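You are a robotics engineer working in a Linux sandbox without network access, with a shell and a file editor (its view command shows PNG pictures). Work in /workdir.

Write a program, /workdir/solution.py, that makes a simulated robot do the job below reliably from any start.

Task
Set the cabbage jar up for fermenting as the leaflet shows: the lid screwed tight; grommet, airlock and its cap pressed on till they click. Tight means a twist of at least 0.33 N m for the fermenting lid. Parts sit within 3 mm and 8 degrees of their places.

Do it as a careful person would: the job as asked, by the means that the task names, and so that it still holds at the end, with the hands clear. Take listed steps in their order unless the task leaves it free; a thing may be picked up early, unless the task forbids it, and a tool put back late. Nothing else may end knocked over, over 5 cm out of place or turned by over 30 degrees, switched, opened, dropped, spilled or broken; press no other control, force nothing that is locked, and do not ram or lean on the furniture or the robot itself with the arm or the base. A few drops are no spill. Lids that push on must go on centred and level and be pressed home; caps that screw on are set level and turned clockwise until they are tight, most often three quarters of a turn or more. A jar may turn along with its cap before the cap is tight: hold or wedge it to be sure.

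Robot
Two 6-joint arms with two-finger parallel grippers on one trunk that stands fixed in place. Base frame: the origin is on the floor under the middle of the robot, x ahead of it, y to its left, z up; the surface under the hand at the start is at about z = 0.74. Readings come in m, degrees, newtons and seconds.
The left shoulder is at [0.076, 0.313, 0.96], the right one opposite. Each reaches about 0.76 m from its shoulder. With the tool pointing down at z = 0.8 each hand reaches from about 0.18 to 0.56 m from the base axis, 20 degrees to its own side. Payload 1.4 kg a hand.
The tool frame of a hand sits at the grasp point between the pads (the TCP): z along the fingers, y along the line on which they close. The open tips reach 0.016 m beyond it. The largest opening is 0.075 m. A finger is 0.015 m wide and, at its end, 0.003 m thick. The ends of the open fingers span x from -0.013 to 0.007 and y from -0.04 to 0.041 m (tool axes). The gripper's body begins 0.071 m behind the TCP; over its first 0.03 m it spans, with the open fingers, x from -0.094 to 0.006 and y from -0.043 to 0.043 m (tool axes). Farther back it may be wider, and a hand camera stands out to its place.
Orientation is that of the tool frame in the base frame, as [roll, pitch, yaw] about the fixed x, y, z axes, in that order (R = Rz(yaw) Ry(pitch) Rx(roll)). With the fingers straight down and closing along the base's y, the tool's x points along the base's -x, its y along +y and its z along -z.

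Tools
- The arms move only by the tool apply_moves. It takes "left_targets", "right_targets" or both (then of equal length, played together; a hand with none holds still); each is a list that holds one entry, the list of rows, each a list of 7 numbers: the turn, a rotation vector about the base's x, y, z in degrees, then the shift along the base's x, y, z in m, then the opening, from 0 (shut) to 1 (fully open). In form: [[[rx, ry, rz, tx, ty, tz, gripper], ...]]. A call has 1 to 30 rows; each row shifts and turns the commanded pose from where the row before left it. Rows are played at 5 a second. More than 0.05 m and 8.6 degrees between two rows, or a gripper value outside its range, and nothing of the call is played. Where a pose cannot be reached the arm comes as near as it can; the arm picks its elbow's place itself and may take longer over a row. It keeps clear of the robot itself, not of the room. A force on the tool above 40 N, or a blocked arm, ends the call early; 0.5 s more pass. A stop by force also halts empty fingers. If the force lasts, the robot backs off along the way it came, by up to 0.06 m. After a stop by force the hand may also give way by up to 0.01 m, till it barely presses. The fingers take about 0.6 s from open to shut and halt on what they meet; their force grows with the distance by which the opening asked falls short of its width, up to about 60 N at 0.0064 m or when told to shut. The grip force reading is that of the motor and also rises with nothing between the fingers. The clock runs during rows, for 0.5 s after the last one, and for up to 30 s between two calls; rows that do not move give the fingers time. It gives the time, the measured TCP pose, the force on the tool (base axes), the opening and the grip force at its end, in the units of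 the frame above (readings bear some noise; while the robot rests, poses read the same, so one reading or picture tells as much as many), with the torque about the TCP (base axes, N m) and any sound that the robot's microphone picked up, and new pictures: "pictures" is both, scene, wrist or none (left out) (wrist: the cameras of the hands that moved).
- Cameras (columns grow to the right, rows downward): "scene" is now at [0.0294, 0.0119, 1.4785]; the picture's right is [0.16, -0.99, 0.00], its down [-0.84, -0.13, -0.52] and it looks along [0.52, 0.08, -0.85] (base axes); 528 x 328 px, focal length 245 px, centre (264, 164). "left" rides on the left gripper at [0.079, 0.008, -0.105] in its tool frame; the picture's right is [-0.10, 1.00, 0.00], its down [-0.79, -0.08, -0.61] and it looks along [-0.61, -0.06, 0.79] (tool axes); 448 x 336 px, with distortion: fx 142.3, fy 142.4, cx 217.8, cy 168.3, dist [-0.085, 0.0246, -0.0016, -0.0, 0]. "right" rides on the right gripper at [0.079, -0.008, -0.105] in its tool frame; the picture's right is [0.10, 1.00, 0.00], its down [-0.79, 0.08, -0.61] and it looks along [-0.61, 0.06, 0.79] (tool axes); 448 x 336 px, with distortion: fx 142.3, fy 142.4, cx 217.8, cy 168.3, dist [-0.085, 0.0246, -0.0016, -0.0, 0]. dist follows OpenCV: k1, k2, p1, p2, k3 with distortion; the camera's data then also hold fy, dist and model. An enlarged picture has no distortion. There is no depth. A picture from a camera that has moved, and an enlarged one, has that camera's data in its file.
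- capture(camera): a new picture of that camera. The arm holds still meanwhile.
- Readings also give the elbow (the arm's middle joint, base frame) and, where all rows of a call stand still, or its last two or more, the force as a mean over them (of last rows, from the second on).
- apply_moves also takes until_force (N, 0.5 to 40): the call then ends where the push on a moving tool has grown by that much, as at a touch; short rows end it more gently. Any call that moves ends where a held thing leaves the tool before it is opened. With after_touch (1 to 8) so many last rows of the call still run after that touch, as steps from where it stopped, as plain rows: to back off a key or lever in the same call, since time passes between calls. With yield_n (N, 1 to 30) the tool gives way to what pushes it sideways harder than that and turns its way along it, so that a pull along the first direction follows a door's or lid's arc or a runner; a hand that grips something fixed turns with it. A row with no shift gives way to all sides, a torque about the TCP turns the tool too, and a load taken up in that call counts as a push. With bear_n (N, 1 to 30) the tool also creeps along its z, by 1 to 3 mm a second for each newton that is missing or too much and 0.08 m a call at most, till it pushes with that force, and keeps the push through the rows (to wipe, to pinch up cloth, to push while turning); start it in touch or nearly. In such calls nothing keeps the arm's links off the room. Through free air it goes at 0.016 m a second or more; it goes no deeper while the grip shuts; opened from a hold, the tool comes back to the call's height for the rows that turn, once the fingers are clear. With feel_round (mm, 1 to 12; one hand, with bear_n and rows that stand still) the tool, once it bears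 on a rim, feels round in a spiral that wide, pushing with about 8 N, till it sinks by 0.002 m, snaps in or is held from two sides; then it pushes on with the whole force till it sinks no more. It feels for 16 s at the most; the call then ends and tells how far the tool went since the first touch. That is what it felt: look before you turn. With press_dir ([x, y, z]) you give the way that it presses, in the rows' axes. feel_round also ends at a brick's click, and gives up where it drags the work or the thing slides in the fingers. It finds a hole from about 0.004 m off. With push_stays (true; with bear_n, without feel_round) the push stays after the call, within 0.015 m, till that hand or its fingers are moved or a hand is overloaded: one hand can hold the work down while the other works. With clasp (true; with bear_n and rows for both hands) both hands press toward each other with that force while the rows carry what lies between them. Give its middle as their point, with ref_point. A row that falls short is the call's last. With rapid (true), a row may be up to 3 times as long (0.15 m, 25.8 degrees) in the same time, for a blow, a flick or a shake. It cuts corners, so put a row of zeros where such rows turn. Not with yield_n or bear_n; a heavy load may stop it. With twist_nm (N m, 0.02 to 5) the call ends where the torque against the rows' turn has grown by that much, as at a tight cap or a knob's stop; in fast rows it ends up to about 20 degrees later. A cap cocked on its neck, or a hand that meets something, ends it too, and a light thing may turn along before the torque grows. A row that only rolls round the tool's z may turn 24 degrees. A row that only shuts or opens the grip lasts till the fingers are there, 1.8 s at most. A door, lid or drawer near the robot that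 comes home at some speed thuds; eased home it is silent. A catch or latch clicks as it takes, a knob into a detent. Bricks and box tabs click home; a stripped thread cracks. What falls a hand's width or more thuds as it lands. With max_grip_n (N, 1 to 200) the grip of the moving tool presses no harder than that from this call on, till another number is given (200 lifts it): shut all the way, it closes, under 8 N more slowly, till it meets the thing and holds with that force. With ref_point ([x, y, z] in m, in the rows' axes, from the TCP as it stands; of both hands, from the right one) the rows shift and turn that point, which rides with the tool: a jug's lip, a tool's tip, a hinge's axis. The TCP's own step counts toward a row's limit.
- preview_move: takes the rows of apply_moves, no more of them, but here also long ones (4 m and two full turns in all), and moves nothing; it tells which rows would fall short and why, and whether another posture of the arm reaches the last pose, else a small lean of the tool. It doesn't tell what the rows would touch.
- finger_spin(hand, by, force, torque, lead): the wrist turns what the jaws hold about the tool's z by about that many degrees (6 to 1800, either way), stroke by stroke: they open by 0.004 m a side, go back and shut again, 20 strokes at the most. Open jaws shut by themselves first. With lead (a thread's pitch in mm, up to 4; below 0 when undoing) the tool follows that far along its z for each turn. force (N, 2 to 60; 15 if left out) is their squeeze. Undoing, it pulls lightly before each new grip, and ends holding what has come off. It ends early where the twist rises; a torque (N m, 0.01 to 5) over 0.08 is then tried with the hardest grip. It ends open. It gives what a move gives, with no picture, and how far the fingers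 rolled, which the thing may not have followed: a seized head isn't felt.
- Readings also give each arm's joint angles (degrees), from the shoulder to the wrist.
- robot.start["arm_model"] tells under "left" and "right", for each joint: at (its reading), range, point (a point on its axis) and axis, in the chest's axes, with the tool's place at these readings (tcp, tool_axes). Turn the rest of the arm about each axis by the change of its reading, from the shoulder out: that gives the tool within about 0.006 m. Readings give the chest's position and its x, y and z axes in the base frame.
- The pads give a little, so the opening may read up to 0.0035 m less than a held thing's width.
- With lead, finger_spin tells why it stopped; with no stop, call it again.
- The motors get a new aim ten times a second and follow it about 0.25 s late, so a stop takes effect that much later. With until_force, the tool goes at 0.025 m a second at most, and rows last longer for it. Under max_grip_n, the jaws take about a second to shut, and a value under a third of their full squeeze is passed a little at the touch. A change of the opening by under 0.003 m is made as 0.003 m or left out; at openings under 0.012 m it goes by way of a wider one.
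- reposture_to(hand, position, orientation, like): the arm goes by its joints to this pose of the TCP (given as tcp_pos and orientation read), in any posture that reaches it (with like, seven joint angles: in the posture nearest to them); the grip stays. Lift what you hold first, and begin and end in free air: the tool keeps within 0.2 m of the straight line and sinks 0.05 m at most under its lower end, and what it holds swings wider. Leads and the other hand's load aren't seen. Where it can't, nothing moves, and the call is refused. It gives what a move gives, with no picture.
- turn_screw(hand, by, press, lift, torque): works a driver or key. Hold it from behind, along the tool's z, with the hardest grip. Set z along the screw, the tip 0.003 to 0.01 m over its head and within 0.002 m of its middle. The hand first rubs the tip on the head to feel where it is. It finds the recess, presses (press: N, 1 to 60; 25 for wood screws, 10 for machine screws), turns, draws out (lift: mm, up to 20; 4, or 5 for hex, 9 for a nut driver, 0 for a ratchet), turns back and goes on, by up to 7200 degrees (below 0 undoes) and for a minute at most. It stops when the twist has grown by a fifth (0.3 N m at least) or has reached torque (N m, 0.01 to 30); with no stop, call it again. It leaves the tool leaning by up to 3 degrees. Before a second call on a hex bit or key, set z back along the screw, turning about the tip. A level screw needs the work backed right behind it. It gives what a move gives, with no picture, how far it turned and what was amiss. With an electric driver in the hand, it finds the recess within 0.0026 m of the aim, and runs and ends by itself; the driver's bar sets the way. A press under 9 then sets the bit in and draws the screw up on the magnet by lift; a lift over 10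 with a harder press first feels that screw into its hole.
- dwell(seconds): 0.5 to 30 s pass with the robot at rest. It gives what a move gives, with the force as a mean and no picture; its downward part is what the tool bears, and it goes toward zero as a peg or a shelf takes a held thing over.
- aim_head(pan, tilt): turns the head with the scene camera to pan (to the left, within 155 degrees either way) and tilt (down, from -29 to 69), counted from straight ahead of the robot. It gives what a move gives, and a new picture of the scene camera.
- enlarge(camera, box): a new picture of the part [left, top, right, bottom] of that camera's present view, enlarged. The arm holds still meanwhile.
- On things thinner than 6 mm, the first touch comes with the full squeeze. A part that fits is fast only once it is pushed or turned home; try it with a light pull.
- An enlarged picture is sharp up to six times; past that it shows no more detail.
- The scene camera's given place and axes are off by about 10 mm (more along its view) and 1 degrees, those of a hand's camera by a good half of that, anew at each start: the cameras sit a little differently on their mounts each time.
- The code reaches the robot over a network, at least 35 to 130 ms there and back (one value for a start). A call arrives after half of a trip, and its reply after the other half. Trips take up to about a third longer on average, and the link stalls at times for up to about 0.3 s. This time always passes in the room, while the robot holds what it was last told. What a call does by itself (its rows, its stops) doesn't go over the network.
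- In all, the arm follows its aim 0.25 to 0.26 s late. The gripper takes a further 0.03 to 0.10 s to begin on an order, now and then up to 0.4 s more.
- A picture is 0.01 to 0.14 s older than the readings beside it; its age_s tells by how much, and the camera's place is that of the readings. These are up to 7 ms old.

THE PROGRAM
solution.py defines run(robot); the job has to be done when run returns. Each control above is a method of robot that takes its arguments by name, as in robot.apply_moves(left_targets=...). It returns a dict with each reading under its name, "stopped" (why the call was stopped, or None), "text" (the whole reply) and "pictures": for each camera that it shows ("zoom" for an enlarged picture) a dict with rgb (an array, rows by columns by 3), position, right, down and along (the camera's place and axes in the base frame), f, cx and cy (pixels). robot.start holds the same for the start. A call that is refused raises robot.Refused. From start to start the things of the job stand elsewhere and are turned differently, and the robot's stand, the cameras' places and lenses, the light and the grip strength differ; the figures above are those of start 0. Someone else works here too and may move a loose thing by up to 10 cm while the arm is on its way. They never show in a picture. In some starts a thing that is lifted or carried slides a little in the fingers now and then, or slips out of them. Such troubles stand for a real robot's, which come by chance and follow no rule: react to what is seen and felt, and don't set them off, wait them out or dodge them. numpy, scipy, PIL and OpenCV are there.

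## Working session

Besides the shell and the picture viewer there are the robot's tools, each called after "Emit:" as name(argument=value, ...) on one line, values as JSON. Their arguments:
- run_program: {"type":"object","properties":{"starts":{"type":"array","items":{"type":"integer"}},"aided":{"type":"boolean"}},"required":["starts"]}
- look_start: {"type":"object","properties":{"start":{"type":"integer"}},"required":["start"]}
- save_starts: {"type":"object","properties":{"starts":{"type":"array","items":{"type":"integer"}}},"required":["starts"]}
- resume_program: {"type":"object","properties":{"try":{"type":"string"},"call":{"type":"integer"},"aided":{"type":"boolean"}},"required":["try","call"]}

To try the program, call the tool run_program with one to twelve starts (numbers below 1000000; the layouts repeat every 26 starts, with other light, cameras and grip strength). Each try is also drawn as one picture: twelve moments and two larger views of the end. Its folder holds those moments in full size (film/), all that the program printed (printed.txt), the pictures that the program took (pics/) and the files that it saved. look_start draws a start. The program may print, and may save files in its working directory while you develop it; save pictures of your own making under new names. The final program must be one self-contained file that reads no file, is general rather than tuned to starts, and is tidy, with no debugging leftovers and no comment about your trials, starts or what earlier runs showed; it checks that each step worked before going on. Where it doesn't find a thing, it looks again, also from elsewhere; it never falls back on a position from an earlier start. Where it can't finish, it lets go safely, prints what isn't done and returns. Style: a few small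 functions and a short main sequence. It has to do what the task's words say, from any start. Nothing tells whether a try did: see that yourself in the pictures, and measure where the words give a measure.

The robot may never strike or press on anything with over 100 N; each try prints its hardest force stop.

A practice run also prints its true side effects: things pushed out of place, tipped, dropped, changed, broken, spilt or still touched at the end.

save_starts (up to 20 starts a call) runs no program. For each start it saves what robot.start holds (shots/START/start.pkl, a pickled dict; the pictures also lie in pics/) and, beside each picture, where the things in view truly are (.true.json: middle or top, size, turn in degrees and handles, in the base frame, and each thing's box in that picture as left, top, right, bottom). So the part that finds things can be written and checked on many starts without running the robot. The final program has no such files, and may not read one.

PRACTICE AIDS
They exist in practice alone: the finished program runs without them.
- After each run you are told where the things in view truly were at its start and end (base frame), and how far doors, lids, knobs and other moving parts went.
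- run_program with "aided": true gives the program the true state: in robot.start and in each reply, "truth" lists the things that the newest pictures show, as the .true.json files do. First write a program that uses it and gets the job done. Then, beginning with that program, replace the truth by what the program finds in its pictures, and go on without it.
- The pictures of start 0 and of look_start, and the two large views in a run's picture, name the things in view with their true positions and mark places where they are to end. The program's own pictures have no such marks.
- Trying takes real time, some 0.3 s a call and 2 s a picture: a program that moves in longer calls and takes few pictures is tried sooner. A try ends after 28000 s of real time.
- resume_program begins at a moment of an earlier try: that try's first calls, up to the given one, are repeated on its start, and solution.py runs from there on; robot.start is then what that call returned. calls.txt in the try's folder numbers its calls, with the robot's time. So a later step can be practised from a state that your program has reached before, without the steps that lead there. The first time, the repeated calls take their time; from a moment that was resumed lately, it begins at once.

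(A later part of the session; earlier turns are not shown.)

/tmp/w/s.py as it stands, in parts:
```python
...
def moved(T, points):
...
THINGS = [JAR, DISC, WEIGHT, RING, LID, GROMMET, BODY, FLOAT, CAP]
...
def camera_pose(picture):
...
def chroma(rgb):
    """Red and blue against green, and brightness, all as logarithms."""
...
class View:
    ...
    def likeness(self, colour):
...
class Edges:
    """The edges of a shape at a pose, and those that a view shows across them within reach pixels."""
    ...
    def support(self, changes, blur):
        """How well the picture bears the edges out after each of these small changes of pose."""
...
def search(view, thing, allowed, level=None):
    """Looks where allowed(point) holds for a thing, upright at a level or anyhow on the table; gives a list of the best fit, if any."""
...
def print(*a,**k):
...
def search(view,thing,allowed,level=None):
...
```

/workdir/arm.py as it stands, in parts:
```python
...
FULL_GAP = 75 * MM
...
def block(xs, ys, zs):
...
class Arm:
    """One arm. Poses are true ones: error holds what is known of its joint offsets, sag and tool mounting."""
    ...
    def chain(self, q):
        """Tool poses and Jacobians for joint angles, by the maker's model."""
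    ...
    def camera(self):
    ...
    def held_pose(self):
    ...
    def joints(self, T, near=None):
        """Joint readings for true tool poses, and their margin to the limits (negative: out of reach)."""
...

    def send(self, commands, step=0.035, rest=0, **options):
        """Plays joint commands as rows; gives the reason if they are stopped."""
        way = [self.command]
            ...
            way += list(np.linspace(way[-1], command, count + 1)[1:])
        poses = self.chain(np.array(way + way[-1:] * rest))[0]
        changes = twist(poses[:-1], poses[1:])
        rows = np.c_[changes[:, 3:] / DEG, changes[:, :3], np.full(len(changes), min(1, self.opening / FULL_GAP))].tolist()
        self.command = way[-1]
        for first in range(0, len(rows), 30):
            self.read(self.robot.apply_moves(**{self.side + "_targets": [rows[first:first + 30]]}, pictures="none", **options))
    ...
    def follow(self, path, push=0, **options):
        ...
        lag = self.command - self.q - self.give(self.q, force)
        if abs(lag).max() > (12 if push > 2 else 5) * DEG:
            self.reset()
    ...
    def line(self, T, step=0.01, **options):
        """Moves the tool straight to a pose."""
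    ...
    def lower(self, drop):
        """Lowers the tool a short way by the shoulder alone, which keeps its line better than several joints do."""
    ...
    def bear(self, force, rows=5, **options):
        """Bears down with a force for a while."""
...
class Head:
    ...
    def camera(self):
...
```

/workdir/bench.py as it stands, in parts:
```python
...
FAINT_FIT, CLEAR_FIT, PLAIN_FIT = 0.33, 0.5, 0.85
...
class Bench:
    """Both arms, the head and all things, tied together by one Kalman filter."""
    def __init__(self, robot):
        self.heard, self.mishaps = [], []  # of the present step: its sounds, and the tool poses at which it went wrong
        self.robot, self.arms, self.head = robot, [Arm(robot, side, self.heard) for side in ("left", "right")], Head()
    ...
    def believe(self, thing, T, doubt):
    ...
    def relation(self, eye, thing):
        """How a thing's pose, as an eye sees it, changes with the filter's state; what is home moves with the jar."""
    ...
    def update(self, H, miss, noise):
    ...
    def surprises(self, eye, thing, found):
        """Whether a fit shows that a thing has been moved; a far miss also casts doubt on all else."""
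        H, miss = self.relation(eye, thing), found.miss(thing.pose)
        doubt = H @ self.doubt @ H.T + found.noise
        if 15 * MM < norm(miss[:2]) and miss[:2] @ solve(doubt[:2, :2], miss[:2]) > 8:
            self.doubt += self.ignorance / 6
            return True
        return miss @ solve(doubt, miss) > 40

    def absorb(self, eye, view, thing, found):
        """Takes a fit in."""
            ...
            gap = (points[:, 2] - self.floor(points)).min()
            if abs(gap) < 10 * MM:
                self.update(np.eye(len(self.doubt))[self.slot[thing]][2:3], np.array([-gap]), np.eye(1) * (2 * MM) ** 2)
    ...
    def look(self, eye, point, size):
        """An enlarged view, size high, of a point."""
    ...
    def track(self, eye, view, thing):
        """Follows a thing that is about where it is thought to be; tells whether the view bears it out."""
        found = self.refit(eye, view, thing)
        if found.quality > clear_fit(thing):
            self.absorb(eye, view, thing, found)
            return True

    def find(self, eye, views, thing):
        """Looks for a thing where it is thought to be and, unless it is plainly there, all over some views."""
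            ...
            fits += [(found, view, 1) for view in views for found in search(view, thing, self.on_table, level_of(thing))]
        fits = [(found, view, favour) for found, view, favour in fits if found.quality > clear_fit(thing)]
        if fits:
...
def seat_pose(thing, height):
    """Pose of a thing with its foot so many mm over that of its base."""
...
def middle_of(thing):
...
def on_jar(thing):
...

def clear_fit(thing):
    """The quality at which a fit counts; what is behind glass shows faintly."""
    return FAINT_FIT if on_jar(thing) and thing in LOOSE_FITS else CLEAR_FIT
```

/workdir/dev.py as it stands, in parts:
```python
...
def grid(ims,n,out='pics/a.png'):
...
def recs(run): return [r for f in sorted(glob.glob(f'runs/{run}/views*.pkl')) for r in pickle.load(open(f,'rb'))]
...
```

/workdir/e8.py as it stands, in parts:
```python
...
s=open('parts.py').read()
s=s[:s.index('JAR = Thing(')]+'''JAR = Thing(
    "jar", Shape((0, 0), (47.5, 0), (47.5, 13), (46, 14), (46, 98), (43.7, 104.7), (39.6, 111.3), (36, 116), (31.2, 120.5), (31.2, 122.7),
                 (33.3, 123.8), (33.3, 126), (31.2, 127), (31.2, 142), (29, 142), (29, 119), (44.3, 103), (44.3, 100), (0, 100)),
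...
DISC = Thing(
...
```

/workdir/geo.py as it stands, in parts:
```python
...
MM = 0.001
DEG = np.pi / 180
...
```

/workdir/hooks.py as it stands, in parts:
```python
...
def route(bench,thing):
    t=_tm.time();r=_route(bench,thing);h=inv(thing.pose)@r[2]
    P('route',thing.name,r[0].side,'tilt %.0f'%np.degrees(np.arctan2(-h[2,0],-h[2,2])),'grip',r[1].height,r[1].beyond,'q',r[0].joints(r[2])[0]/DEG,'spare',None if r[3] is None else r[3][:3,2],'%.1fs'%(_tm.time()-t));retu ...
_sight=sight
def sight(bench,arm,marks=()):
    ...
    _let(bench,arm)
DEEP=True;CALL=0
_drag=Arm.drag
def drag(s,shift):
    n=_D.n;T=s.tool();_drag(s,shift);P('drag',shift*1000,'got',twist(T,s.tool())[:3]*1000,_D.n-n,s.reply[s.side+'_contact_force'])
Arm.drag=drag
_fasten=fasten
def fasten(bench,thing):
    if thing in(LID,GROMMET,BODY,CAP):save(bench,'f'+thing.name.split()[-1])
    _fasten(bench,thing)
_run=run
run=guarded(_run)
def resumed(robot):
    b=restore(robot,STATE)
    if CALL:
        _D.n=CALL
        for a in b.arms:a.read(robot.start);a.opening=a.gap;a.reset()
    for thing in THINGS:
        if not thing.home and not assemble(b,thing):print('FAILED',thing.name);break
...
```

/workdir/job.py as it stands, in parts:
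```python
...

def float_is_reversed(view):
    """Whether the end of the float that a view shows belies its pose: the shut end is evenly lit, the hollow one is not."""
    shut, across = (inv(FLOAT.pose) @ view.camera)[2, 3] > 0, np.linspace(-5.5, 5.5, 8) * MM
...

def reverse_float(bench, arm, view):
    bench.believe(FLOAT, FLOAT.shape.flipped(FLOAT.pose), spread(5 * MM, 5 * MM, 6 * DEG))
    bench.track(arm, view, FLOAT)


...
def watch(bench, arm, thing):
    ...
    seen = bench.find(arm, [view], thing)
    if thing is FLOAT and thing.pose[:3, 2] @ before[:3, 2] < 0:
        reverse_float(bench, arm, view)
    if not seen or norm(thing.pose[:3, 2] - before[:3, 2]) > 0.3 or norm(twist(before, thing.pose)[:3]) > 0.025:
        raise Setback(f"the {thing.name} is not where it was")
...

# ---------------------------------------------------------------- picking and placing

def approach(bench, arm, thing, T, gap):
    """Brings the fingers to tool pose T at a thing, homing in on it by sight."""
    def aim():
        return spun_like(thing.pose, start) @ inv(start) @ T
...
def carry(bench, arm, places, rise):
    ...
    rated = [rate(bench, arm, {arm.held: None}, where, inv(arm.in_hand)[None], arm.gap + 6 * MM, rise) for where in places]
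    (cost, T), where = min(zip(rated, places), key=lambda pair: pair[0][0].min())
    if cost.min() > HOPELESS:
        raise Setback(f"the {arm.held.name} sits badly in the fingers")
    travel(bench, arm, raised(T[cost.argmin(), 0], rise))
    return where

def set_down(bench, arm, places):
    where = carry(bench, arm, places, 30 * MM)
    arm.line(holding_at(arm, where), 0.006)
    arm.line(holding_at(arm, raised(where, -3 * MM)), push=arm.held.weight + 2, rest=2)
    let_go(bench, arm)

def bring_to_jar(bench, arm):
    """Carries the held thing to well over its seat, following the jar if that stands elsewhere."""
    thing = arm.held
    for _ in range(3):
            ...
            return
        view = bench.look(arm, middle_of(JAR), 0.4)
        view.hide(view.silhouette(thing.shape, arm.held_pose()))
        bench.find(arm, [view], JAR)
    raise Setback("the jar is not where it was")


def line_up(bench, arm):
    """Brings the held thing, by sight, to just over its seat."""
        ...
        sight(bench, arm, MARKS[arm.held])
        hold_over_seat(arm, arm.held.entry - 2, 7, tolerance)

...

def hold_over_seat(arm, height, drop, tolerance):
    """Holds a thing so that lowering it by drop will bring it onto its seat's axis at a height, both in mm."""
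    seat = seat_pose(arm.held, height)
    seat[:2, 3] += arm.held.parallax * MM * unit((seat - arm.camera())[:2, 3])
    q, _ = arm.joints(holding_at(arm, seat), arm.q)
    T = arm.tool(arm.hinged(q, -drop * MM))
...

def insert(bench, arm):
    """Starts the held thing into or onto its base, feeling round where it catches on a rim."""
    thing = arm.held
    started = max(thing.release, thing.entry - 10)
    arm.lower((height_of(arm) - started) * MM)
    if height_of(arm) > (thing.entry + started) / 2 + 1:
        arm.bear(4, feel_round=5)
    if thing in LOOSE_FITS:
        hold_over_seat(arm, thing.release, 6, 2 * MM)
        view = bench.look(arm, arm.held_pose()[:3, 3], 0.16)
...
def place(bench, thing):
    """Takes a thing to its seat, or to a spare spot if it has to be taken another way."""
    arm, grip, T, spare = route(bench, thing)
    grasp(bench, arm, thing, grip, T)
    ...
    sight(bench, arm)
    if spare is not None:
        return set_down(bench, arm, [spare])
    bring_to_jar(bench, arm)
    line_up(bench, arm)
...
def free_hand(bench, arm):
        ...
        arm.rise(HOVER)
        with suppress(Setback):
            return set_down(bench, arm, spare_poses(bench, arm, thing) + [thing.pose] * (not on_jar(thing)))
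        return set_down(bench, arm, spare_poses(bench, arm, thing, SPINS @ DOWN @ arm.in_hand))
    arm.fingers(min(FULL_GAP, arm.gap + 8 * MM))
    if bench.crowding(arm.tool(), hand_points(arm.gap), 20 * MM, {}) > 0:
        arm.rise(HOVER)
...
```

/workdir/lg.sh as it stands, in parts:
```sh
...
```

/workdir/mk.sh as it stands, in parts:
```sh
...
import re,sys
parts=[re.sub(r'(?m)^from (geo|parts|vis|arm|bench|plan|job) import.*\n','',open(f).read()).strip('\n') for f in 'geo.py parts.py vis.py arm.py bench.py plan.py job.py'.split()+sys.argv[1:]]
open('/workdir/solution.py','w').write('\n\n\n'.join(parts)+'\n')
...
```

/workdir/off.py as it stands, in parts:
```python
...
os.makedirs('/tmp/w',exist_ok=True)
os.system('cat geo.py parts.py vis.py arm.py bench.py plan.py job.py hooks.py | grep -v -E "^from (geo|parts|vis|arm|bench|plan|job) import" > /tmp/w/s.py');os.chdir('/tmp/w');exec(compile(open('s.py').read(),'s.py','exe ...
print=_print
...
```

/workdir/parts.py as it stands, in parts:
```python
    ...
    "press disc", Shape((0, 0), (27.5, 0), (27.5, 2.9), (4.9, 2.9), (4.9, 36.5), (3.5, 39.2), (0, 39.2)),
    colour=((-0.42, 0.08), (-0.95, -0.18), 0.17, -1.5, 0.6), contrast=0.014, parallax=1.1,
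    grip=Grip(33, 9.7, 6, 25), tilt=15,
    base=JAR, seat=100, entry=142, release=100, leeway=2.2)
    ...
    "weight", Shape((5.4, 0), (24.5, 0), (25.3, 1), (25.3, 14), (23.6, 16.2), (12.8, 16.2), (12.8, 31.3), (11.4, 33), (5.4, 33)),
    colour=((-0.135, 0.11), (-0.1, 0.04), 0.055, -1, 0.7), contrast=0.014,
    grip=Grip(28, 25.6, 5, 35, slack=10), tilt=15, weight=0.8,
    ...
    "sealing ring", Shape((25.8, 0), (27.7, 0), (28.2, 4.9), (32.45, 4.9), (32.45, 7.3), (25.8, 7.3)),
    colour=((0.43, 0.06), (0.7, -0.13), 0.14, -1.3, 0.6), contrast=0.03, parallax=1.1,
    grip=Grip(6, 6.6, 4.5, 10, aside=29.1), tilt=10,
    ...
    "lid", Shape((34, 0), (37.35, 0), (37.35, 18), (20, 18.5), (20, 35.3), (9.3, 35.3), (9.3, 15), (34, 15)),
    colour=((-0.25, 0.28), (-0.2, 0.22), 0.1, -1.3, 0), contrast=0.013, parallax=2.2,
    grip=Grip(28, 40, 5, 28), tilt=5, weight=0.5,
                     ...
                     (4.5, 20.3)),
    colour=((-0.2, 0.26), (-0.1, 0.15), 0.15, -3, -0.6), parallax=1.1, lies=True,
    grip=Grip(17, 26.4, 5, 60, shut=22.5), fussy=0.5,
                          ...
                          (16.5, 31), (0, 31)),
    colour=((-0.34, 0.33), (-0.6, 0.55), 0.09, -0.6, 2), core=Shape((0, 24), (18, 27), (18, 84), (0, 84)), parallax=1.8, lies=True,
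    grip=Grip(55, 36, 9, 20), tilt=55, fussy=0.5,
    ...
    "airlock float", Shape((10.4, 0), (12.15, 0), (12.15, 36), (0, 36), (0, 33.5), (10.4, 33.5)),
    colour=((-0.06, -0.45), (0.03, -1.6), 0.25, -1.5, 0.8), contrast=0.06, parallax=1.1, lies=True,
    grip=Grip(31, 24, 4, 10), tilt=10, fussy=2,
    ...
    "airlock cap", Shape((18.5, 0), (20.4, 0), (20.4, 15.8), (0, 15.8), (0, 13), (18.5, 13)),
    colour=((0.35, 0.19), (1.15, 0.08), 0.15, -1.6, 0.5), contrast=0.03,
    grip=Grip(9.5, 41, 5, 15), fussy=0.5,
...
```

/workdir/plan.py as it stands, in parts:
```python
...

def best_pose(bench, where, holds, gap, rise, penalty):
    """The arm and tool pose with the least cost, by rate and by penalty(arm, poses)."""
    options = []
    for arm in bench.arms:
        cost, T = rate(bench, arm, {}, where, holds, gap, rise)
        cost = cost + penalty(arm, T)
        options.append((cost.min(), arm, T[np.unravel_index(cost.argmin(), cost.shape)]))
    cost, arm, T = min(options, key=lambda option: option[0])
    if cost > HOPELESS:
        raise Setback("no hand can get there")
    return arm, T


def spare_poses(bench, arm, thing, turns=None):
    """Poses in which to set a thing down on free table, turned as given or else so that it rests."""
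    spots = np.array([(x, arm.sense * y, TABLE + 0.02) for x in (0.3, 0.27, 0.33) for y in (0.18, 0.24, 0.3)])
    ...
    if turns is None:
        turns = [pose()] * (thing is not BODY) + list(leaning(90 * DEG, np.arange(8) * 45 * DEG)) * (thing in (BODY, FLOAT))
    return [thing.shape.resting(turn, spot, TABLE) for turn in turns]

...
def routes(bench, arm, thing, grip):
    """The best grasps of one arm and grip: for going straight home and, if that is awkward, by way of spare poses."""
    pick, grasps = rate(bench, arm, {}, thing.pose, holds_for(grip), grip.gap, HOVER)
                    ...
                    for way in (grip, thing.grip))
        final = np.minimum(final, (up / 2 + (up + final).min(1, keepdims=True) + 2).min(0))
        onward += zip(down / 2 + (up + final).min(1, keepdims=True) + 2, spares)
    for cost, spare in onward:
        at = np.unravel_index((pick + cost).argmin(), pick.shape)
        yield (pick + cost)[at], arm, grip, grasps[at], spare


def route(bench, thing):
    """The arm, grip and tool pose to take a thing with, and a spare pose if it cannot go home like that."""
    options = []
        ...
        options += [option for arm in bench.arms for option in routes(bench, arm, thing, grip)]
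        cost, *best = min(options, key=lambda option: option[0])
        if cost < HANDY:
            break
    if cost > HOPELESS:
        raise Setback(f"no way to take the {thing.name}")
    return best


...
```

```bash
cd /workdir && cat > t37.py <<'E'
from dev import *
out=[]
for f in sorted(glob.glob('runs/03[2-7]_*/log.txt')):
    R=recs(f.split('/')[1])
    for side in('left','right'):
        for r in R:
            g=[g for g in r['fits'] if g['pose'] is not None]
            if r['side']==side and g:
                best=max(g,key=lambda g:g['q']);i=[t.name for t in THINGS].index(best['name']);p=r['things'][i][0]
                if p is not None:out.append(norm((moved(best['pose'],THINGS[i].shape.middle[None])-moved(p,THINGS[i].shape.middle[None]))[0,:2])*1000)
                break
print(np.sort(out).round().astype(int))
E
python t37.py; grep -h MOVED runs/03[457]_*/log.txt | awk -F'[][]' '{split($4,a,","); split($6,b,","); if (a[3]==b[3]) printf "%s %s %.0f; ", $2,$3, 1000*sqrt((a[1]-b[1])^2+(a[2]-b[2])^2)}' | sed 's/  */ /g; s/MOVED//g'
```

```text
[  2   3   3   4   4   5   6   6   6   6   7   8   9   9   9   9  10  10  10  10  11  11  12  12  13  13  13  14  14  15  15  16  16  16  17  18  19  19  20  20  20  20  20  21  24  25  25  25  27
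  30  33  40  92 105]
453 769s  airlock body 11; 87 166s  press disc 55; 89 170s  press disc 29; 456 847s  airlock body 35; 44 82s  cabbage jar 73; 110 182s  stoneware weight 31; 24 46s  cabbage jar 89; 553 1014s  airlock body 17; 574 1063s  airlock body 16; 689 1274s  airlock float 66; 350 672s  airlock body 73; 502 993s  airlock body 9; 577 1101s  airlock body 12; 600 1158s  airlock body 9; 26 60s  cabbage jar 99; 67 149s  press disc 60; 
```

```bash
cd /workdir && W=150 ./lg.sh 037_start25 690 745 "see scene (lid|cap|body|grommet|jar)"; W=170 ./lg.sh 037_start17 408 426 "see "
```

```text
[690] push 11 f [0.0, -0.7, 14.2] t [0.04, 0.01, 0.0] z 217.8 q5 -2 gap 34.0
[691] >> apply_moves heard: snap
[691] push 20 f [0.7, -2.8, 21.1] t [0.12, 0.2, 0.02] z 215.8 q5 -2 gap 34.0
[691] let go body [-0.0 0.7 0.9] TRUE rel [0.0 0.0] foot 158 tilt 0
[694] ## float disc [0.0 1.0] foot 100 tilt 0 weight [0.0 1.0] foot 104 tilt 0 jar [0.243, -0.012, 0.811]
[708] see right float q 0.64 step 13.7 err [12.9 24.3 -0.6] tilt 13.6/0
[708] route float right tilt 16 grip 31 4 q [10.3 52.7 74.5 28.0 92.6 -1.1] spare None 5.8s
[711] see right float q 0.65 step 8.2 err [12.9 31.3 -1.7] tilt 0.6/0
[713] see right float q 0.65 step 11.6 err [ 8.2 21.4 2.1] tilt 0.5/0
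[718] grasp right float gap 0.0
[718] !! float: the fingers missed the float
[732] see right float q 0.67 step 0.3 err [ 6.8 19.2 0.5] tilt 0.2/0
[732] route float right tilt 24 grip 31 4 q [ 11.4 59.2 59.2 47.8 107.0 43.2] spare None 0.8s
[735] see right float q 0.60 step 5.2 err [10.1 23.1 -1.8] tilt 2.9/0
[737] see right float q 0.63 step 2.2 err [ 8.3 22.4 -0.7] tilt 2.7/0
[739] grasp right float gap 23.8
[741] sight float q 0.78 0.78 moved [-2.2 -0.5 -0.6] 2.4 deg tilt 2.8
[743] see right lid q 0.86 step 0.8 err [ 4.3 7.3 -0.1] tilt 0.0/0
[743] see right body q 0.72 step 1.5 err [ 5.2 8.6 -0.3] tilt 0.0/0
[743] sight float q 0.93 0.93 0.86 0.72 moved [-0.2 -0.1 0.4] 0.9 deg tilt 1.0 off [ 2.3 3.6 118.3] TRUE rel [2.0 2.0] foot 277 tilt 3
[409] grasp right body gap 34.5
[411] sight body q 0.88 0.88 moved [-1.3 -0.7 0.5] 0.5 deg tilt 90.2
[414] sight body q 0.96 0.84 0.76 moved [-2.5 0.3 2.4] 1.0 deg tilt 1.4 off [ 2.0 -3.4 46.3] TRUE rel [ 1.0 -4.0] foot 209 tilt 1
[417] sight body q 0.85 0.84 0.88 moved [ 0.4 0.1 -0.5] 0.2 deg tilt 2.4 off [ 1.6 2.8 35.1] TRUE rel [-1.0 0.0] foot 196 tilt 4
[421] sight body q 0.84 0.85 0.88 moved [ 0.1 0.0 -0.0] 0.0 deg tilt 1.7 off [ 0.8 2.4 26.0] TRUE rel [-2.0 0.0] foot 186 tilt 3
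[422] push 0 f [-1.2, -1.9, 2.9] t [-0.14, -0.08, -0.03] z 230.4 q5 86 gap 34.5
[423] sight body q 0.92 0.92 moved [-0.0 0.2 0.0] 0.1 deg tilt 0.3
[424] push 0 f [-0.2, -2.7, 4.7] t [-0.07, -0.08, 0.03] z 229.3 q5 86 gap 34.5
[424] !! body: the body does not go in
```

```bash
cd /workdir && python show.py 3 0.8 037_start25:708,711,713
```

```text
3
```

View /workdir/pics/a.png

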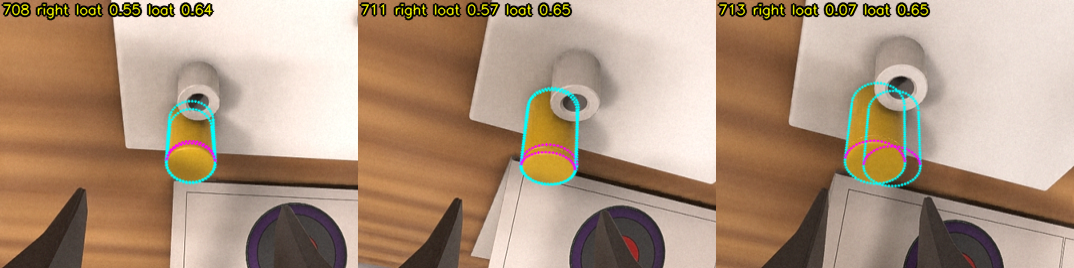

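```bash
cd /workdir && mkdir -p bak036 && cp geo.py parts.py vis.py arm.py bench.py plan.py job.py hooks.py bak036/ && cat > e9.py <<'E'
from sub import sub
sub('parts.py',
 ("contrast=0.014, parallax=1.1,\n    grip=Grip(33","contrast=0.014, parallax=1.4,\n    grip=Grip(33"),
 ("0.055, -1, 0.7), contrast=0.014,","0.055, -1, 0.7), contrast=0.014, parallax=0.3,"),
 ("contrast=0.03, parallax=1.1,","contrast=0.03, parallax=1,"),
 ("parallax=2.2","parallax=2"),
 ("-0.6), parallax=1.1, lies","-0.6), parallax=-0.6, lies"),
 ("parallax=1.8","parallax=1.3"),
 ("contrast=0.06, parallax=1.1","contrast=0.06, parallax=1"),
 ("0.15, -1.6, 0.5), contrast=0.03,","0.15, -1.6, 0.5), contrast=0.03, parallax=-0.4,"),
)
sub('arm.py',
 ('''    def send(self, commands, step=0.035, rest=0, **options):
''','''    def rows(self, way):
        poses = self.chain(np.array(way))[0]
        changes = twist(poses[:-1], poses[1:])
        return np.c_[changes[:, 3:] / DEG, changes[:, :3], np.full(len(changes), min(1, self.opening / FULL_GAP))].tolist()

    def is_barred(self, T, rise):
        """Whether the robot's own body is in the way of a tool pose, or nearly so, coming from rise above it."""
        over, at = self.joints(pose([(-12 * MM, 0, rise), (-12 * MM, 0, 0)]) @ T)[0]
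        rows = self.rows([*np.linspace(self.command, over, 27), *np.linspace(over, at, 4)[1:]])
        return "robot's body" in self.robot.preview_move(**{self.side + "_targets": [rows]})["text"]

    def send(self, commands, step=0.035, rest=0, **options):
'''),
 ('''        poses = self.chain(np.array(way + way[-1:] * rest))[0]
        changes = twist(poses[:-1], poses[1:])
        rows = np.c_[changes[:, 3:] / DEG, changes[:, :3], np.full(len(changes), min(1, self.opening / FULL_GAP))].tolist()
        self.command = way[-1]
''','''        rows, self.command = self.rows(way + way[-1:] * rest), way[-1]
'''),
 ("(12 if push > 2 else 5)","(12 if push else 5)"),
)
sub('bench.py',
 ('''        """Whether a fit shows that a thing has been moved; a far miss also casts doubt on all else."""
        H, miss = self.relation(eye, thing), found.miss(thing.pose)
        doubt = H @ self.doubt @ H.T + found.noise
        if 15 * MM < norm(miss[:2]) and miss[:2] @ solve(doubt[:2, :2], miss[:2]) > 8:
            self.doubt += self.ignorance / 6
            return True
''','''        """Whether a fit shows that a thing has been moved; a far miss also casts doubt on all else."""
        H, miss = self.relation(eye, thing), found.miss(thing.pose)
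        doubt, shift = H @ self.doubt @ H.T + found.noise, miss[:2]
        if norm(shift) > (15 if shift @ solve(doubt[:2, :2], shift) > 8 else 36) * MM:
            self.doubt += self.ignorance / 4
            return True
'''),
 ("if abs(gap) < 10 * MM:","if -25 * MM < gap < 15 * MM:"),
 ("if found.quality > clear_fit(thing):\n            self.absorb(eye, view, thing, found)\n            return True\n",
  '''if found.quality > CLEAR_FIT:
            self.absorb(eye, view, thing, found)
            return True

    def seek(self, eye, view, thing):
        """Looks for the jar, or a thing on it, all round the place where the eye has missed it, and learns from the miss."""
        steps, doubt = np.linspace(-0.1, 0.1, 9), spread(10 * MM, 8 * MM, 3 * DEG)
        fits = sorted((fit(view, thing, T, doubt) for T in pose(block(steps, steps, 0)) @ thing.pose), key=lambda found: found.evidence)
        found = max((fit(view, thing, found.pose, doubt) for found in fits[-4:]), key=lambda found: found.evidence)
        if found.quality > CLEAR_FIT:
            self.doubt += self.ignorance
            self.update(self.relation(eye, thing), found.miss(thing.pose), found.noise)
'''),
 ("found.quality > clear_fit(thing)]","found.quality > CLEAR_FIT]"),
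 ('''

def clear_fit(thing):
    """The quality at which a fit counts; what is behind glass shows faintly."""
    return FAINT_FIT if on_jar(thing) and thing in LOOSE_FITS else CLEAR_FIT
''',''),
)
sub('plan.py',
 ('''def best_pose(bench, where, holds, gap, rise, penalty):
    """The arm and tool pose with the least cost, by rate and by penalty(arm, poses)."""
    options = []
    for arm in bench.arms:
        cost, T = rate(bench, arm, {}, where, holds, gap, rise)
        cost = cost + penalty(arm, T)
        options.append((cost.min(), arm, T[np.unravel_index(cost.argmin(), cost.shape)]))
    cost, arm, T = min(options, key=lambda option: option[0])
    if cost > HOPELESS:
        raise Setback("no hand can get there")
    return arm, T
''','''def handiest(options, rise, limit=HOPELESS):
    """From options (costs, arm, tool poses, ...), the arm, pose and so on that cost least and are not barred."""
    singles = [(cost, arm, T, *rest) for costs, arm, poses, *rest in options for cost, T in zip(costs[costs < limit], poses[costs < limit])]
    for _, arm, T, *rest in sorted(singles, key=lambda single: single[0]):
        if not arm.is_barred(T, rise):
            return arm, T, *rest
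    raise Setback("no hand can get there")


def best_pose(bench, where, holds, gap, rise, penalty):
    """The arm and tool pose with the least cost, by rate and by penalty(arm, poses)."""
    rated = [(arm, *rate(bench, arm, {}, where, holds, gap, rise)) for arm in bench.arms]
    return handiest([(costs + penalty(arm, poses), arm, poses) for arm, costs, poses in rated], rise)
'''),
 ('''        turns = [pose()] * (thing is not BODY) + list(leaning(90 * DEG, np.arange(8) * 45 * DEG)) * (thing in (BODY, FLOAT))
''','''        rocking, lying = (list(leaning(tilt * DEG, np.arange(8) * 45 * DEG)) for tilt in (14, 90))
        turns = {GROMMET: [pose()] + rocking, BODY: lying, FLOAT: [pose()] + rocking + lying}.get(thing, [pose()])
'''),
 ('''turned as given or else so that it rests."""''','''turned as given or else so that it comes to rest."""'''),
 ('''    """The best grasps of one arm''','''    """The grasps of one arm'''),
 ('''        final = np.minimum(final, (up / 2 + (up + final).min(1, keepdims=True) + 2).min(0))
        onward += zip(down / 2 + (up + final).min(1, keepdims=True) + 2, spares)
    for cost, spare in onward:
        at = np.unravel_index((pick + cost).argmin(), pick.shape)
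        yield (pick + cost)[at], arm, grip, grasps[at], spare
''','''        detour = 2 + 3 * np.sin(2 * tilt_of(np.array(spares)))[:, None]
        final = np.minimum(final, (up / 2 + (up + final).min(1, keepdims=True) + detour).min(0))
        onward += zip(down / 2 + (up + final).min(1, keepdims=True) + detour, spares)
    return [(pick + cost, arm, grasps, grip, spare) for cost, spare in onward]
'''),
 ('''    """The arm, grip and tool pose to take''','''    """The arm, tool pose and grip to take'''),
 ('''        cost, *best = min(options, key=lambda option: option[0])
        if cost < HANDY:
            break
    if cost > HOPELESS:
        raise Setback(f"no way to take the {thing.name}")
    return best
''','''        with suppress(Setback):
            return handiest(options, HOVER, HANDY)
    return handiest(options, HOVER)
'''),
)
sub('job.py',
 ('''def reverse_float(bench, arm, view):
    bench.believe(FLOAT, FLOAT.shape.flipped(FLOAT.pose), spread(5 * MM, 5 * MM, 6 * DEG))
    bench.track(arm, view, FLOAT)
''','''def turn_float(bench, arm, view, like):
    """Takes the float, whose outline says little of that, to be turned like a pose; tells whether the view agrees."""
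    T = pose(middle_of(FLOAT) - moved(like, FLOAT.shape.middle[None])[0]) @ like
    bench.believe(FLOAT, T, spread(5 * MM, 5 * MM, 5 * DEG))
    return bench.track(arm, view, FLOAT)
'''),
 ('''float_is_reversed(view):
        reverse_float(bench, arm, view)''','''float_is_reversed(view):
        turn_float(bench, arm, view, FLOAT.shape.flipped(FLOAT.pose))'''),
 ('''    if thing is FLOAT and thing.pose[:3, 2] @ before[:3, 2] < 0:
        reverse_float(bench, arm, view)
''','''    if thing is FLOAT and tilt_of(before) > 45 * DEG and norm(thing.pose[:3, 2] - before[:3, 2]) > 0.15:
        seen = turn_float(bench, arm, view, before)
'''),
 ('''    (cost, T), where = min(zip(rated, places), key=lambda pair: pair[0][0].min())
    if cost.min() > HOPELESS:
        raise Setback(f"the {arm.held.name} sits badly in the fingers")
    travel(bench, arm, raised(T[cost.argmin(), 0], rise))
''','''    _, T, where = handiest([(costs, arm, poses, where) for (costs, poses), where in zip(rated, places)], rise)
    travel(bench, arm, raised(T, rise))
'''),
 ("    arm.line(holding_at(arm, where), 0.006)\n","    arm.line(holding_at(arm, where), 0.006, push=0.5)\n"),
 ('''        view = bench.look(arm, middle_of(JAR), 0.4)
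''','''        view = bench.look(arm, seat_pose(thing, thing.seat - 25)[:3, 3], 0.3)
'''),
 ("        bench.find(arm, [view], JAR)\n    raise","        bench.seek(arm, view, MARKS[thing][0])\n    raise"),
 ('''def line_up(bench, arm):''','''def line_up(bench, arm, nudge):'''),
 ("arm.held.entry - 2, 7, tolerance)","arm.held.entry - 2, 7, tolerance, nudge)"),
 ('''def hold_over_seat(arm, height, drop, tolerance):''','''def hold_over_seat(arm, height, drop, tolerance, nudge=(0, 0)):'''),
 ('''    seat[:2, 3] += arm.held.parallax * MM * unit((seat - arm.camera())[:2, 3])
''','''    away = unit((seat - arm.camera())[:3, 3] * (1, 1, 0))
    seat[:3, 3] += ((arm.held.parallax + nudge[0]) * away + nudge[1] * np.cross(UP, away)) * MM
'''),
 ('''def insert(bench, arm):
    """Starts the held thing into or onto its base, feeling round where it catches on a rim."""
    thing = arm.held
    started = max(thing.release, thing.entry - 10)
    arm.lower((height_of(arm) - started) * MM)
    if height_of(arm) > (thing.entry + started) / 2 + 1:
        arm.bear(4, feel_round=5)
    if thing in LOOSE_FITS:
''','''def enters(bench, arm, nudge):
    """One try at starting the held thing into or onto its base; a plug that catches on the rim feels round for the hole."""
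    thing = arm.held
    started = max(thing.release, thing.entry - (10 if thing in LOOSE_FITS else 15))
    caught = (thing.entry + started) / 2 + 1
    line_up(bench, arm, nudge)
    arm.lower((height_of(arm) - started) * MM)
    if height_of(arm) > caught and thing in (GROMMET, BODY):
        arm.bear(4, feel_round=5)
    return height_of(arm) < caught


def insert(bench, arm):
    """Starts the held thing into or onto its base, aiming a little differently each time that it catches."""
    thing = arm.held
    if not any(enters(bench, arm, nudge) for nudge in NUDGES):
        raise Setback(f"the {thing.name} catches on its way in")
    if thing in LOOSE_FITS:
'''),
 ('''# ---------------------------------------------------------------- picking and placing
''','''# ---------------------------------------------------------------- picking and placing

NUDGES = (0, 0), (0, 0), (-2, 0), (2, 0), (0, -2), (0, 2)  # of the aim at a seat, in mm along and across the line of sight

'''),
 ("    bring_to_jar(bench, arm)\n    line_up(bench, arm)\n","    bring_to_jar(bench, arm)\n"),
 ("arm, grip, T, spare = route(bench, thing)","arm, T, grip, spare = route(bench, thing)"),
 ('''    if spare is not None:
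        return''','''    if spare is not None:
        bench.mishaps.append(T)
        return'''),
 ('''        with suppress(Setback):
            return set_down(bench, arm, spare_poses(bench, arm, thing) + [thing.pose] * (not on_jar(thing)))
''','''        with suppress(Setback):
            sight(bench, arm)
        with suppress(Setback):
            return set_down(bench, arm, spare_poses(bench, arm, thing) + [JAR.pose] * (thing is JAR))
'''),
)
sub('bench.py',("and the tool poses at which it went wrong","and the tool poses that led nowhere"))
sub('hooks.py',("r=_route(bench,thing);h=inv(thing.pose)@r[2]","r0=_route(bench,thing);r=[r0[0],r0[2],r0[1],r0[3]];h=inv(thing.pose)@r[2]"),("(_tm.time()-t));return r\n","(_tm.time()-t));return r0\n"),
 ("DEEP=True;CALL=0","""DEEP=True;CALL=0
_barred=Arm.is_barred
def is_barred(s,T,rise):
    r=_barred(s,T,rise)
    if r:P('  barred',s.side,s.joints(T)[0]/DEG)
    return r
Arm.is_barred=is_barred
_enters=enters
def enters(bench,arm,nudge):
    r=_enters(bench,arm,nudge)
    if not r:
        arm.robot.capture(camera=arm.side);P('CAUGHT',arm.held.name,nudge,(inv(arm.held.base.pose)@arm.held_pose())[:3,3]*1000,rel(arm.held))
    return r
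_seek=Bench.seek
def seek(s,eye,view,thing):
    a=inv(eye.camera())@thing.pose;_D.searching=1;_seek(s,eye,view,thing);_D.searching=0;P('SEEK',thing.name,((inv(eye.camera())@thing.pose)-a)[:3,3]*1000,terr(thing))
Bench.seek=seek"""))
E
python e9.py && ./mk.sh hooks.py && python -c "import solution"; rm -f log.txt lags.txt
cat > t38.py <<'E'
from off import *
import dev
for run,tag,n,th,held in (('037_start25','ring',205,JAR,RING),('037_start25','ring',245,JAR,RING),('037_start16','grommet',440,LID,GROMMET),('037_start16','grommet',443,LID,GROMMET),('037_start25','disc',80,JAR,DISC)):
    b=load(run,tag);r=[r for r in dev.recs(run) if r['n']==n][0]
    for t,(p,h) in zip(THINGS,r['things']):t.pose,t.home=p,h
    v=View(dict(r,rgb=cv2.imdecode(r['rgb'],1)),r['camera'],r['wood']);v.hidden=np.unpackbits(r['fits'][0]['hidden'])[:v.hidden.size].reshape(v.hidden.shape).astype(np.float32)
    t0=_tm.time();steps, doubt = np.linspace(-0.1, 0.1, 9), spread(10 * MM, 8 * MM, 3 * DEG)
    fits = sorted((fit(v, th, T, doubt) for T in pose(block(steps, steps, 0)) @ th.pose), key=lambda found: found.evidence)
    print(run,n,'%.1fs'%(_tm.time()-t0),*['%s q%.2f e%.0f;'%((f.pose-th.pose)[:3,3]*1000,f.quality,f.evidence) for f in [fit(v,th,f.pose,doubt) for f in fits[:-5:-1]]])
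E
python t38.py
```

```text
Traceback (most recent call last):
  File "/workdir/t38.py", line 7, in <module>
    t0=_tm.time();steps, doubt = np.linspace(-0.1, 0.1, 9), spread(10 * MM, 8 * MM, 3 * DEG)
       ^^^
NameError: name '_tm' is not defined
```

```bash
cd /workdir && sed -i 's/^import dev/import dev,time as _tm/' t38.py && python t38.py
```

```text
037_start25 205 6.8s [-56.29   3.81  -1.45] q0.88 e88; [-56.12   3.96  -1.26] q0.86 e85; [-56.28   3.92  -0.87] q0.86 e85; [-56.20   3.88  -1.26] q0.88 e87;
037_start25 245 6.7s [-69.20   0.72  -1.06] q0.83 e87; [-69.73   0.82  -1.72] q0.81 e82; [-69.16   0.74  -1.34] q0.82 e85; [-61.33 -11.64  -1.34] q0.83 e81;
037_start16 440 3.5s [-8.02 -8.99 -6.28] q0.63 e25; [-8.02 -8.98 -6.29] q0.63 e25; [-7.99 -8.95 -6.32] q0.63 e25; [-8.00 -8.97 -6.30] q0.63 e25;
037_start16 443 3.5s [-2.34 -4.36 -6.20] q0.67 e28; [-2.37 -4.39 -6.18] q0.67 e27; [-2.36 -4.39 -6.17] q0.67 e28; [-2.19 -4.22 -6.20] q0.66 e27;
037_start25 80 7.3s [-67.92  15.54   6.01] q0.85 e86; [-68.39  15.53   6.37] q0.85 e85; [-67.87  15.58   6.32] q0.84 e84; [-67.88  15.57   6.06] q0.85 e84;
```

```bash
cd /workdir && python - <<'E'
import re,glob,numpy as np
from collections import defaultdict
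np.set_printoptions(linewidth=200)
S=defaultdict(list)
for f in glob.glob('runs/03[457]_*/log.txt'):
    for l in open(f):
        if (m:=re.search(rf'see (left|right) (?:\w+ )?(\w+) q ([\d.]+)',l)):S[m[2]].append(float(m[3]))
for k,v in S.items():print(k,len(v),np.sort(v)[:14],np.median(v))
E
python pl.py 036_start16 395 470
```

```text
jar 593 [0.55 0.62 0.65 0.66 0.67 0.68 0.69 0.69 0.71 0.71 0.72 0.72 0.72 0.72] 0.82
disc 107 [0.58 0.59 0.66 0.67 0.69 0.7  0.71 0.73 0.75 0.75 0.76 0.76 0.76 0.77] 0.88
weight 108 [0.55 0.56 0.61 0.61 0.63 0.64 0.65 0.65 0.65 0.65 0.66 0.67 0.67 0.68] 0.77
ring 171 [0.52 0.54 0.55 0.55 0.61 0.62 0.63 0.64 0.67 0.67 0.67 0.67 0.68 0.68] 0.91
lid 805 [0.53 0.54 0.54 0.56 0.56 0.56 0.56 0.56 0.56 0.56 0.57 0.57 0.57 0.57] 0.75
grommet 227 [0.7  0.71 0.73 0.73 0.75 0.75 0.75 0.77 0.78 0.78 0.79 0.79 0.79 0.79] 0.91
body 403 [0.52 0.54 0.55 0.55 0.55 0.56 0.57 0.57 0.58 0.58 0.58 0.58 0.58 0.58] 0.76
float 239 [0.6  0.62 0.63 0.64 0.65 0.65 0.67 0.69 0.7  0.71 0.71 0.71 0.71 0.71] 0.83
cap 129 [0.59 0.61 0.63 0.66 0.66 0.67 0.68 0.68 0.68 0.68 0.69 0.69 0.72 0.73] 0.84
398:52,85 401:18,99 402:18,99 404:18,98 405:18,98 407:19,99 408:19,99 427:49,86 430:52,86 432:52,83 441:52,85 443:28,100 444:28,100 446:28,99 447:28,99 449:28,100 450:28,100 469:51,88
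```

```bash
cd /workdir && python - <<'E'
from sheet import sheet
sheet([f'runs/036_start16/pics/{n}_zoom.png' for n in (401,407,443,449)],'pics/a.png',4,0.6)
E
```

```text
(no output)
```

View /workdir/pics/a.png

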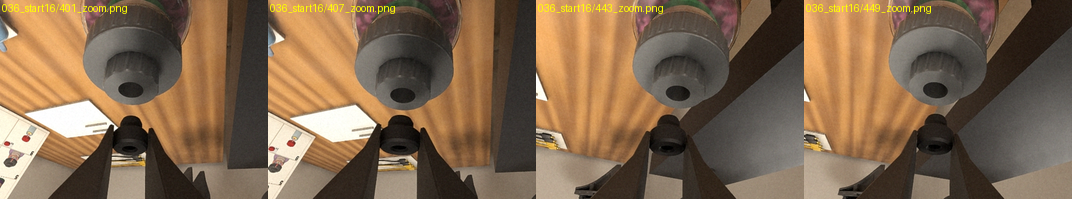

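```bash
cd /workdir && cat > t39.py <<'E'
from off import *
import dev,time as _tm
b=load('037_start16','grommet');ims=[]
for n in (401,402,407,443,444,449):
    p=dev.load(f'runs/036_start16/pics/{n}_zoom.png');v=View(p,camera_pose(p),b.arms[1].wood);th=LID
    steps, doubt = np.linspace(-0.05, 0.05, 5), spread(10 * MM, 8 * MM, 3 * DEG)
    fits = sorted((fit(v, th, T, doubt) for T in pose(block(steps, steps, 0)) @ th.pose), key=lambda found: found.evidence)
    fs=[fit(v,th,f.pose,doubt) for f in fits[:-4:-1]]
    print(n,*['%s q%.2f e%.0f;'%((f.pose-th.pose)[:3,3]*1000,f.quality,f.evidence) for f in fs])
    if n in(401,443):
        e=Edges(v,th,fs[0].pose,4);s=e.support(np.zeros((1,6)),1.3)[0];im=cv2.resize(v.rgb,None,fx=2,fy=2)
        for u,k,w in zip(e.pixels,s,e.weight):
            if w==1:cv2.circle(im,tuple((u*2+.5).astype(int)),2,(int(255*(1-k)),int(255*k),0),-1)
        ims+=[im[:380,250:650],cv2.resize((v.likeness(th.colour)[...,None]*[255,255,255]).astype(np.uint8),None,fx=2,fy=2)[:380,250:650]]
dev.grid([cv2.resize(i,None,fx=0.7,fy=0.7) for i in ims],4)
E
python t39.py
```

```text
401 [-14.87   7.64   6.13] q0.47 e25; [-47.69 -59.48   6.40] q0.36 e-3; [  9.43  38.37 -20.70] q0.37 e-5;
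402 [-14.83   8.03   6.13] q0.70 e30; [-14.83   8.05   6.12] q0.70 e30; [-14.84   8.02   6.13] q0.70 e30;
407 [  7.24  31.29 -15.97] q0.33 e-9; [ -6.62  54.43 -29.43] q0.38 e-4; [-49.09 -56.48   4.72] q0.32 e-7;
443 [-8.64 10.03  5.74] q0.36 e-5; [-8.63 10.01  5.75] q0.36 e-6; [ 48.47 -52.22   2.67] q0.10 e-16;
444 [-8.88 10.19  5.51] q0.36 e-2; [-8.90 10.26  5.47] q0.36 e-2; [-56.64 -61.46   4.41] q0.23 e-13;
449 [-7.65 10.16  5.61] q0.35 e-7; [ 49.14 -49.87  -0.38] q0.10 e-11; [-62.57 -53.82  -2.42] q0.17 e-22;
```

View /workdir/pics/a.png

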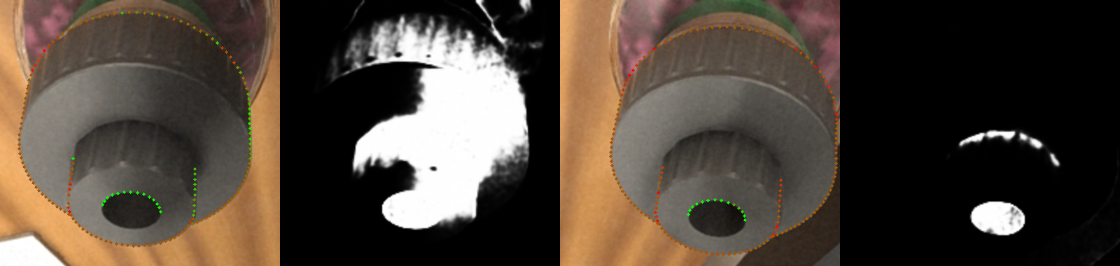

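```bash
cd /workdir && cat > t40.py <<'E'
from off import *
import dev,glob
b=load('037_start16','grommet')
def st(rgb,wood):
    c=chroma(rgb)-np.float32([*wood,0]);t=norm(c[...,:2],axis=2)<0.08
    return t.mean(),np.percentile(c[t,2],[25,50,75,90]) if t.any() else np.zeros(4),np.median(c[...,2]),c
for n in (398,401,402,407,443,444):
    p=dev.load(f'runs/036_start16/pics/{n}_zoom.png');m,pc,md,c=st(p['rgb'],b.arms[1].wood)
    print(n,'%.2f'%m,pc*10,'%.1f'%(md*10),'wood px',c[40:80,40:80].mean((0,1))*10,'lid px',c[95:105,180:190].mean((0,1))*10)
for run in('037_start16','037_start25','035_start0','035_start9'):
    R=[r for r in dev.recs(run) if r['side']=='right'][4::3];A=np.array([np.r_[s[0],s[1][1],s[2]] for r in R for s in [st(cv2.imdecode(r['rgb'],1),r['wood'])]])
    print(run,'share',np.percentile(A[:,0],[0,10,50])*100,'table',np.percentile(A[:,1],[0,5,25,50,75,100])*10)
E
python t40.py
```

```text
398 0.02 [39.31 39.73 46.07 48.93] 49.9 wood px [ 0.80 -1.68 48.78] lid px [-1.74  1.79 52.53]
401 0.06 [40.83 42.98 46.60 49.94] 47.7 wood px [ 0.54 -1.57 50.75] lid px [-2.22  2.40 42.66]
402 0.06 [41.08 46.46 49.94 50.65] 47.7 wood px [-2.17  1.26 54.02] lid px [-0.46  0.43 48.11]
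407 0.07 [40.35 42.39 46.42 49.90] 47.0 wood px [ 0.49 -1.57 50.61] lid px [-2.28  2.51 47.61]
443 0.11 [35.63 37.79 46.56 47.36] 46.8 wood px [ 0.71 -1.49 49.98] lid px [-2.29  2.52 48.72]
444 0.12 [35.54 38.25 48.47 50.96] 46.3 wood px [ 0.54 -1.73 50.73] lid px [ 0.62 -1.09 48.59]
037_start16 share [ 1.25  3.19 22.25] table [37.86 39.08 46.58 49.32 49.66 50.73]
037_start25 share [ 2.97  6.34 24.43] table [35.99 44.89 47.08 47.37 48.18 49.23]
035_start0 share [ 4.96  5.80 21.40] table [42.75 43.43 45.45 46.05 47.23 51.46]
035_start9 share [ 1.67  3.24 19.76] table [44.66 44.77 44.93 45.24 45.72 46.64]
```

```bash
cd /workdir && cat > t40.py <<'E'
from off import *
import dev,glob
def st(rgb,wood):
    c=chroma(rgb)-np.float32([*wood,0]);o=[]
    for t in (norm(c[...,:2],axis=2)<0.08,norm(c[...,:2]-np.float32(wood)/5,axis=2)<0.13):o+=[t.mean(),np.median(c[t,2] if t.mean()>0.05 else c[...,2])]
    return o
for run in('037_start16','037_start25','035_start0','035_start9','037_start18','035_start11'):
  for side in ('right','scene'):
    R=[r for r in dev.recs(run) if r['side']==side][4::3];A=np.array([st(cv2.imdecode(r['rgb'],1),r['wood']) for r in R])
    print(run,side,'share',np.percentile(A[:,2],[0,10,50])*100,'table',np.percentile(A[:,3],[0,5,50,95,100])*10,'diff',np.percentile(A[:,3]-A[:,1],[10,50,90])*10)
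E
python t40.py
```

```text
037_start16 right share [ 9.00 31.22 44.35] table [45.65 46.48 48.92 49.81 50.33] diff [-1.75 -0.68  2.49]
037_start16 scene share [58.34 58.83 59.81] table [49.94 49.95 50.69 50.74 50.81] diff [-0.11 -0.10 -0.06]
037_start25 right share [ 6.08 26.88 45.44] table [45.78 45.96 47.25 48.21 48.43] diff [-1.18 -0.11  0.41]
037_start25 scene share [49.86 50.66 55.41] table [48.60 48.66 49.71 50.03 50.04] diff [-0.23 -0.18 -0.10]
035_start0 right share [ 5.22 17.99 40.20] table [44.88 45.04 47.08 49.52 50.64] diff [-0.78  0.90  1.34]
035_start0 scene share [40.28 45.37 49.04] table [46.51 46.53 49.20 49.38 49.38] diff [0.12 0.45 0.85]
035_start9 right share [12.87 18.29 52.55] table [45.33 45.38 45.96 46.39 46.39] diff [-5.04  0.47  0.91]
035_start9 scene share [51.68 52.94 54.27] table [46.33 46.34 47.32 47.38 47.39] diff [0.05 0.09 0.22]
037_start18 right share [19.27 40.55 52.15] table [45.72 45.83 47.56 48.11 48.41] diff [-2.75 -0.35  1.59]
037_start18 scene share [47.71 47.91 53.79] table [48.72 48.77 50.27 50.33 50.37] diff [-0.45 -0.23 -0.17]
035_start11 right share [11.86 16.10 44.99] table [45.73 46.38 48.31 50.37 50.76] diff [-2.99 -0.86 -0.18]
035_start11 scene share [51.18 51.73 53.86] table [47.49 47.50 49.92 50.52 50.59] diff [-0.26 -0.14 -0.11]
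```

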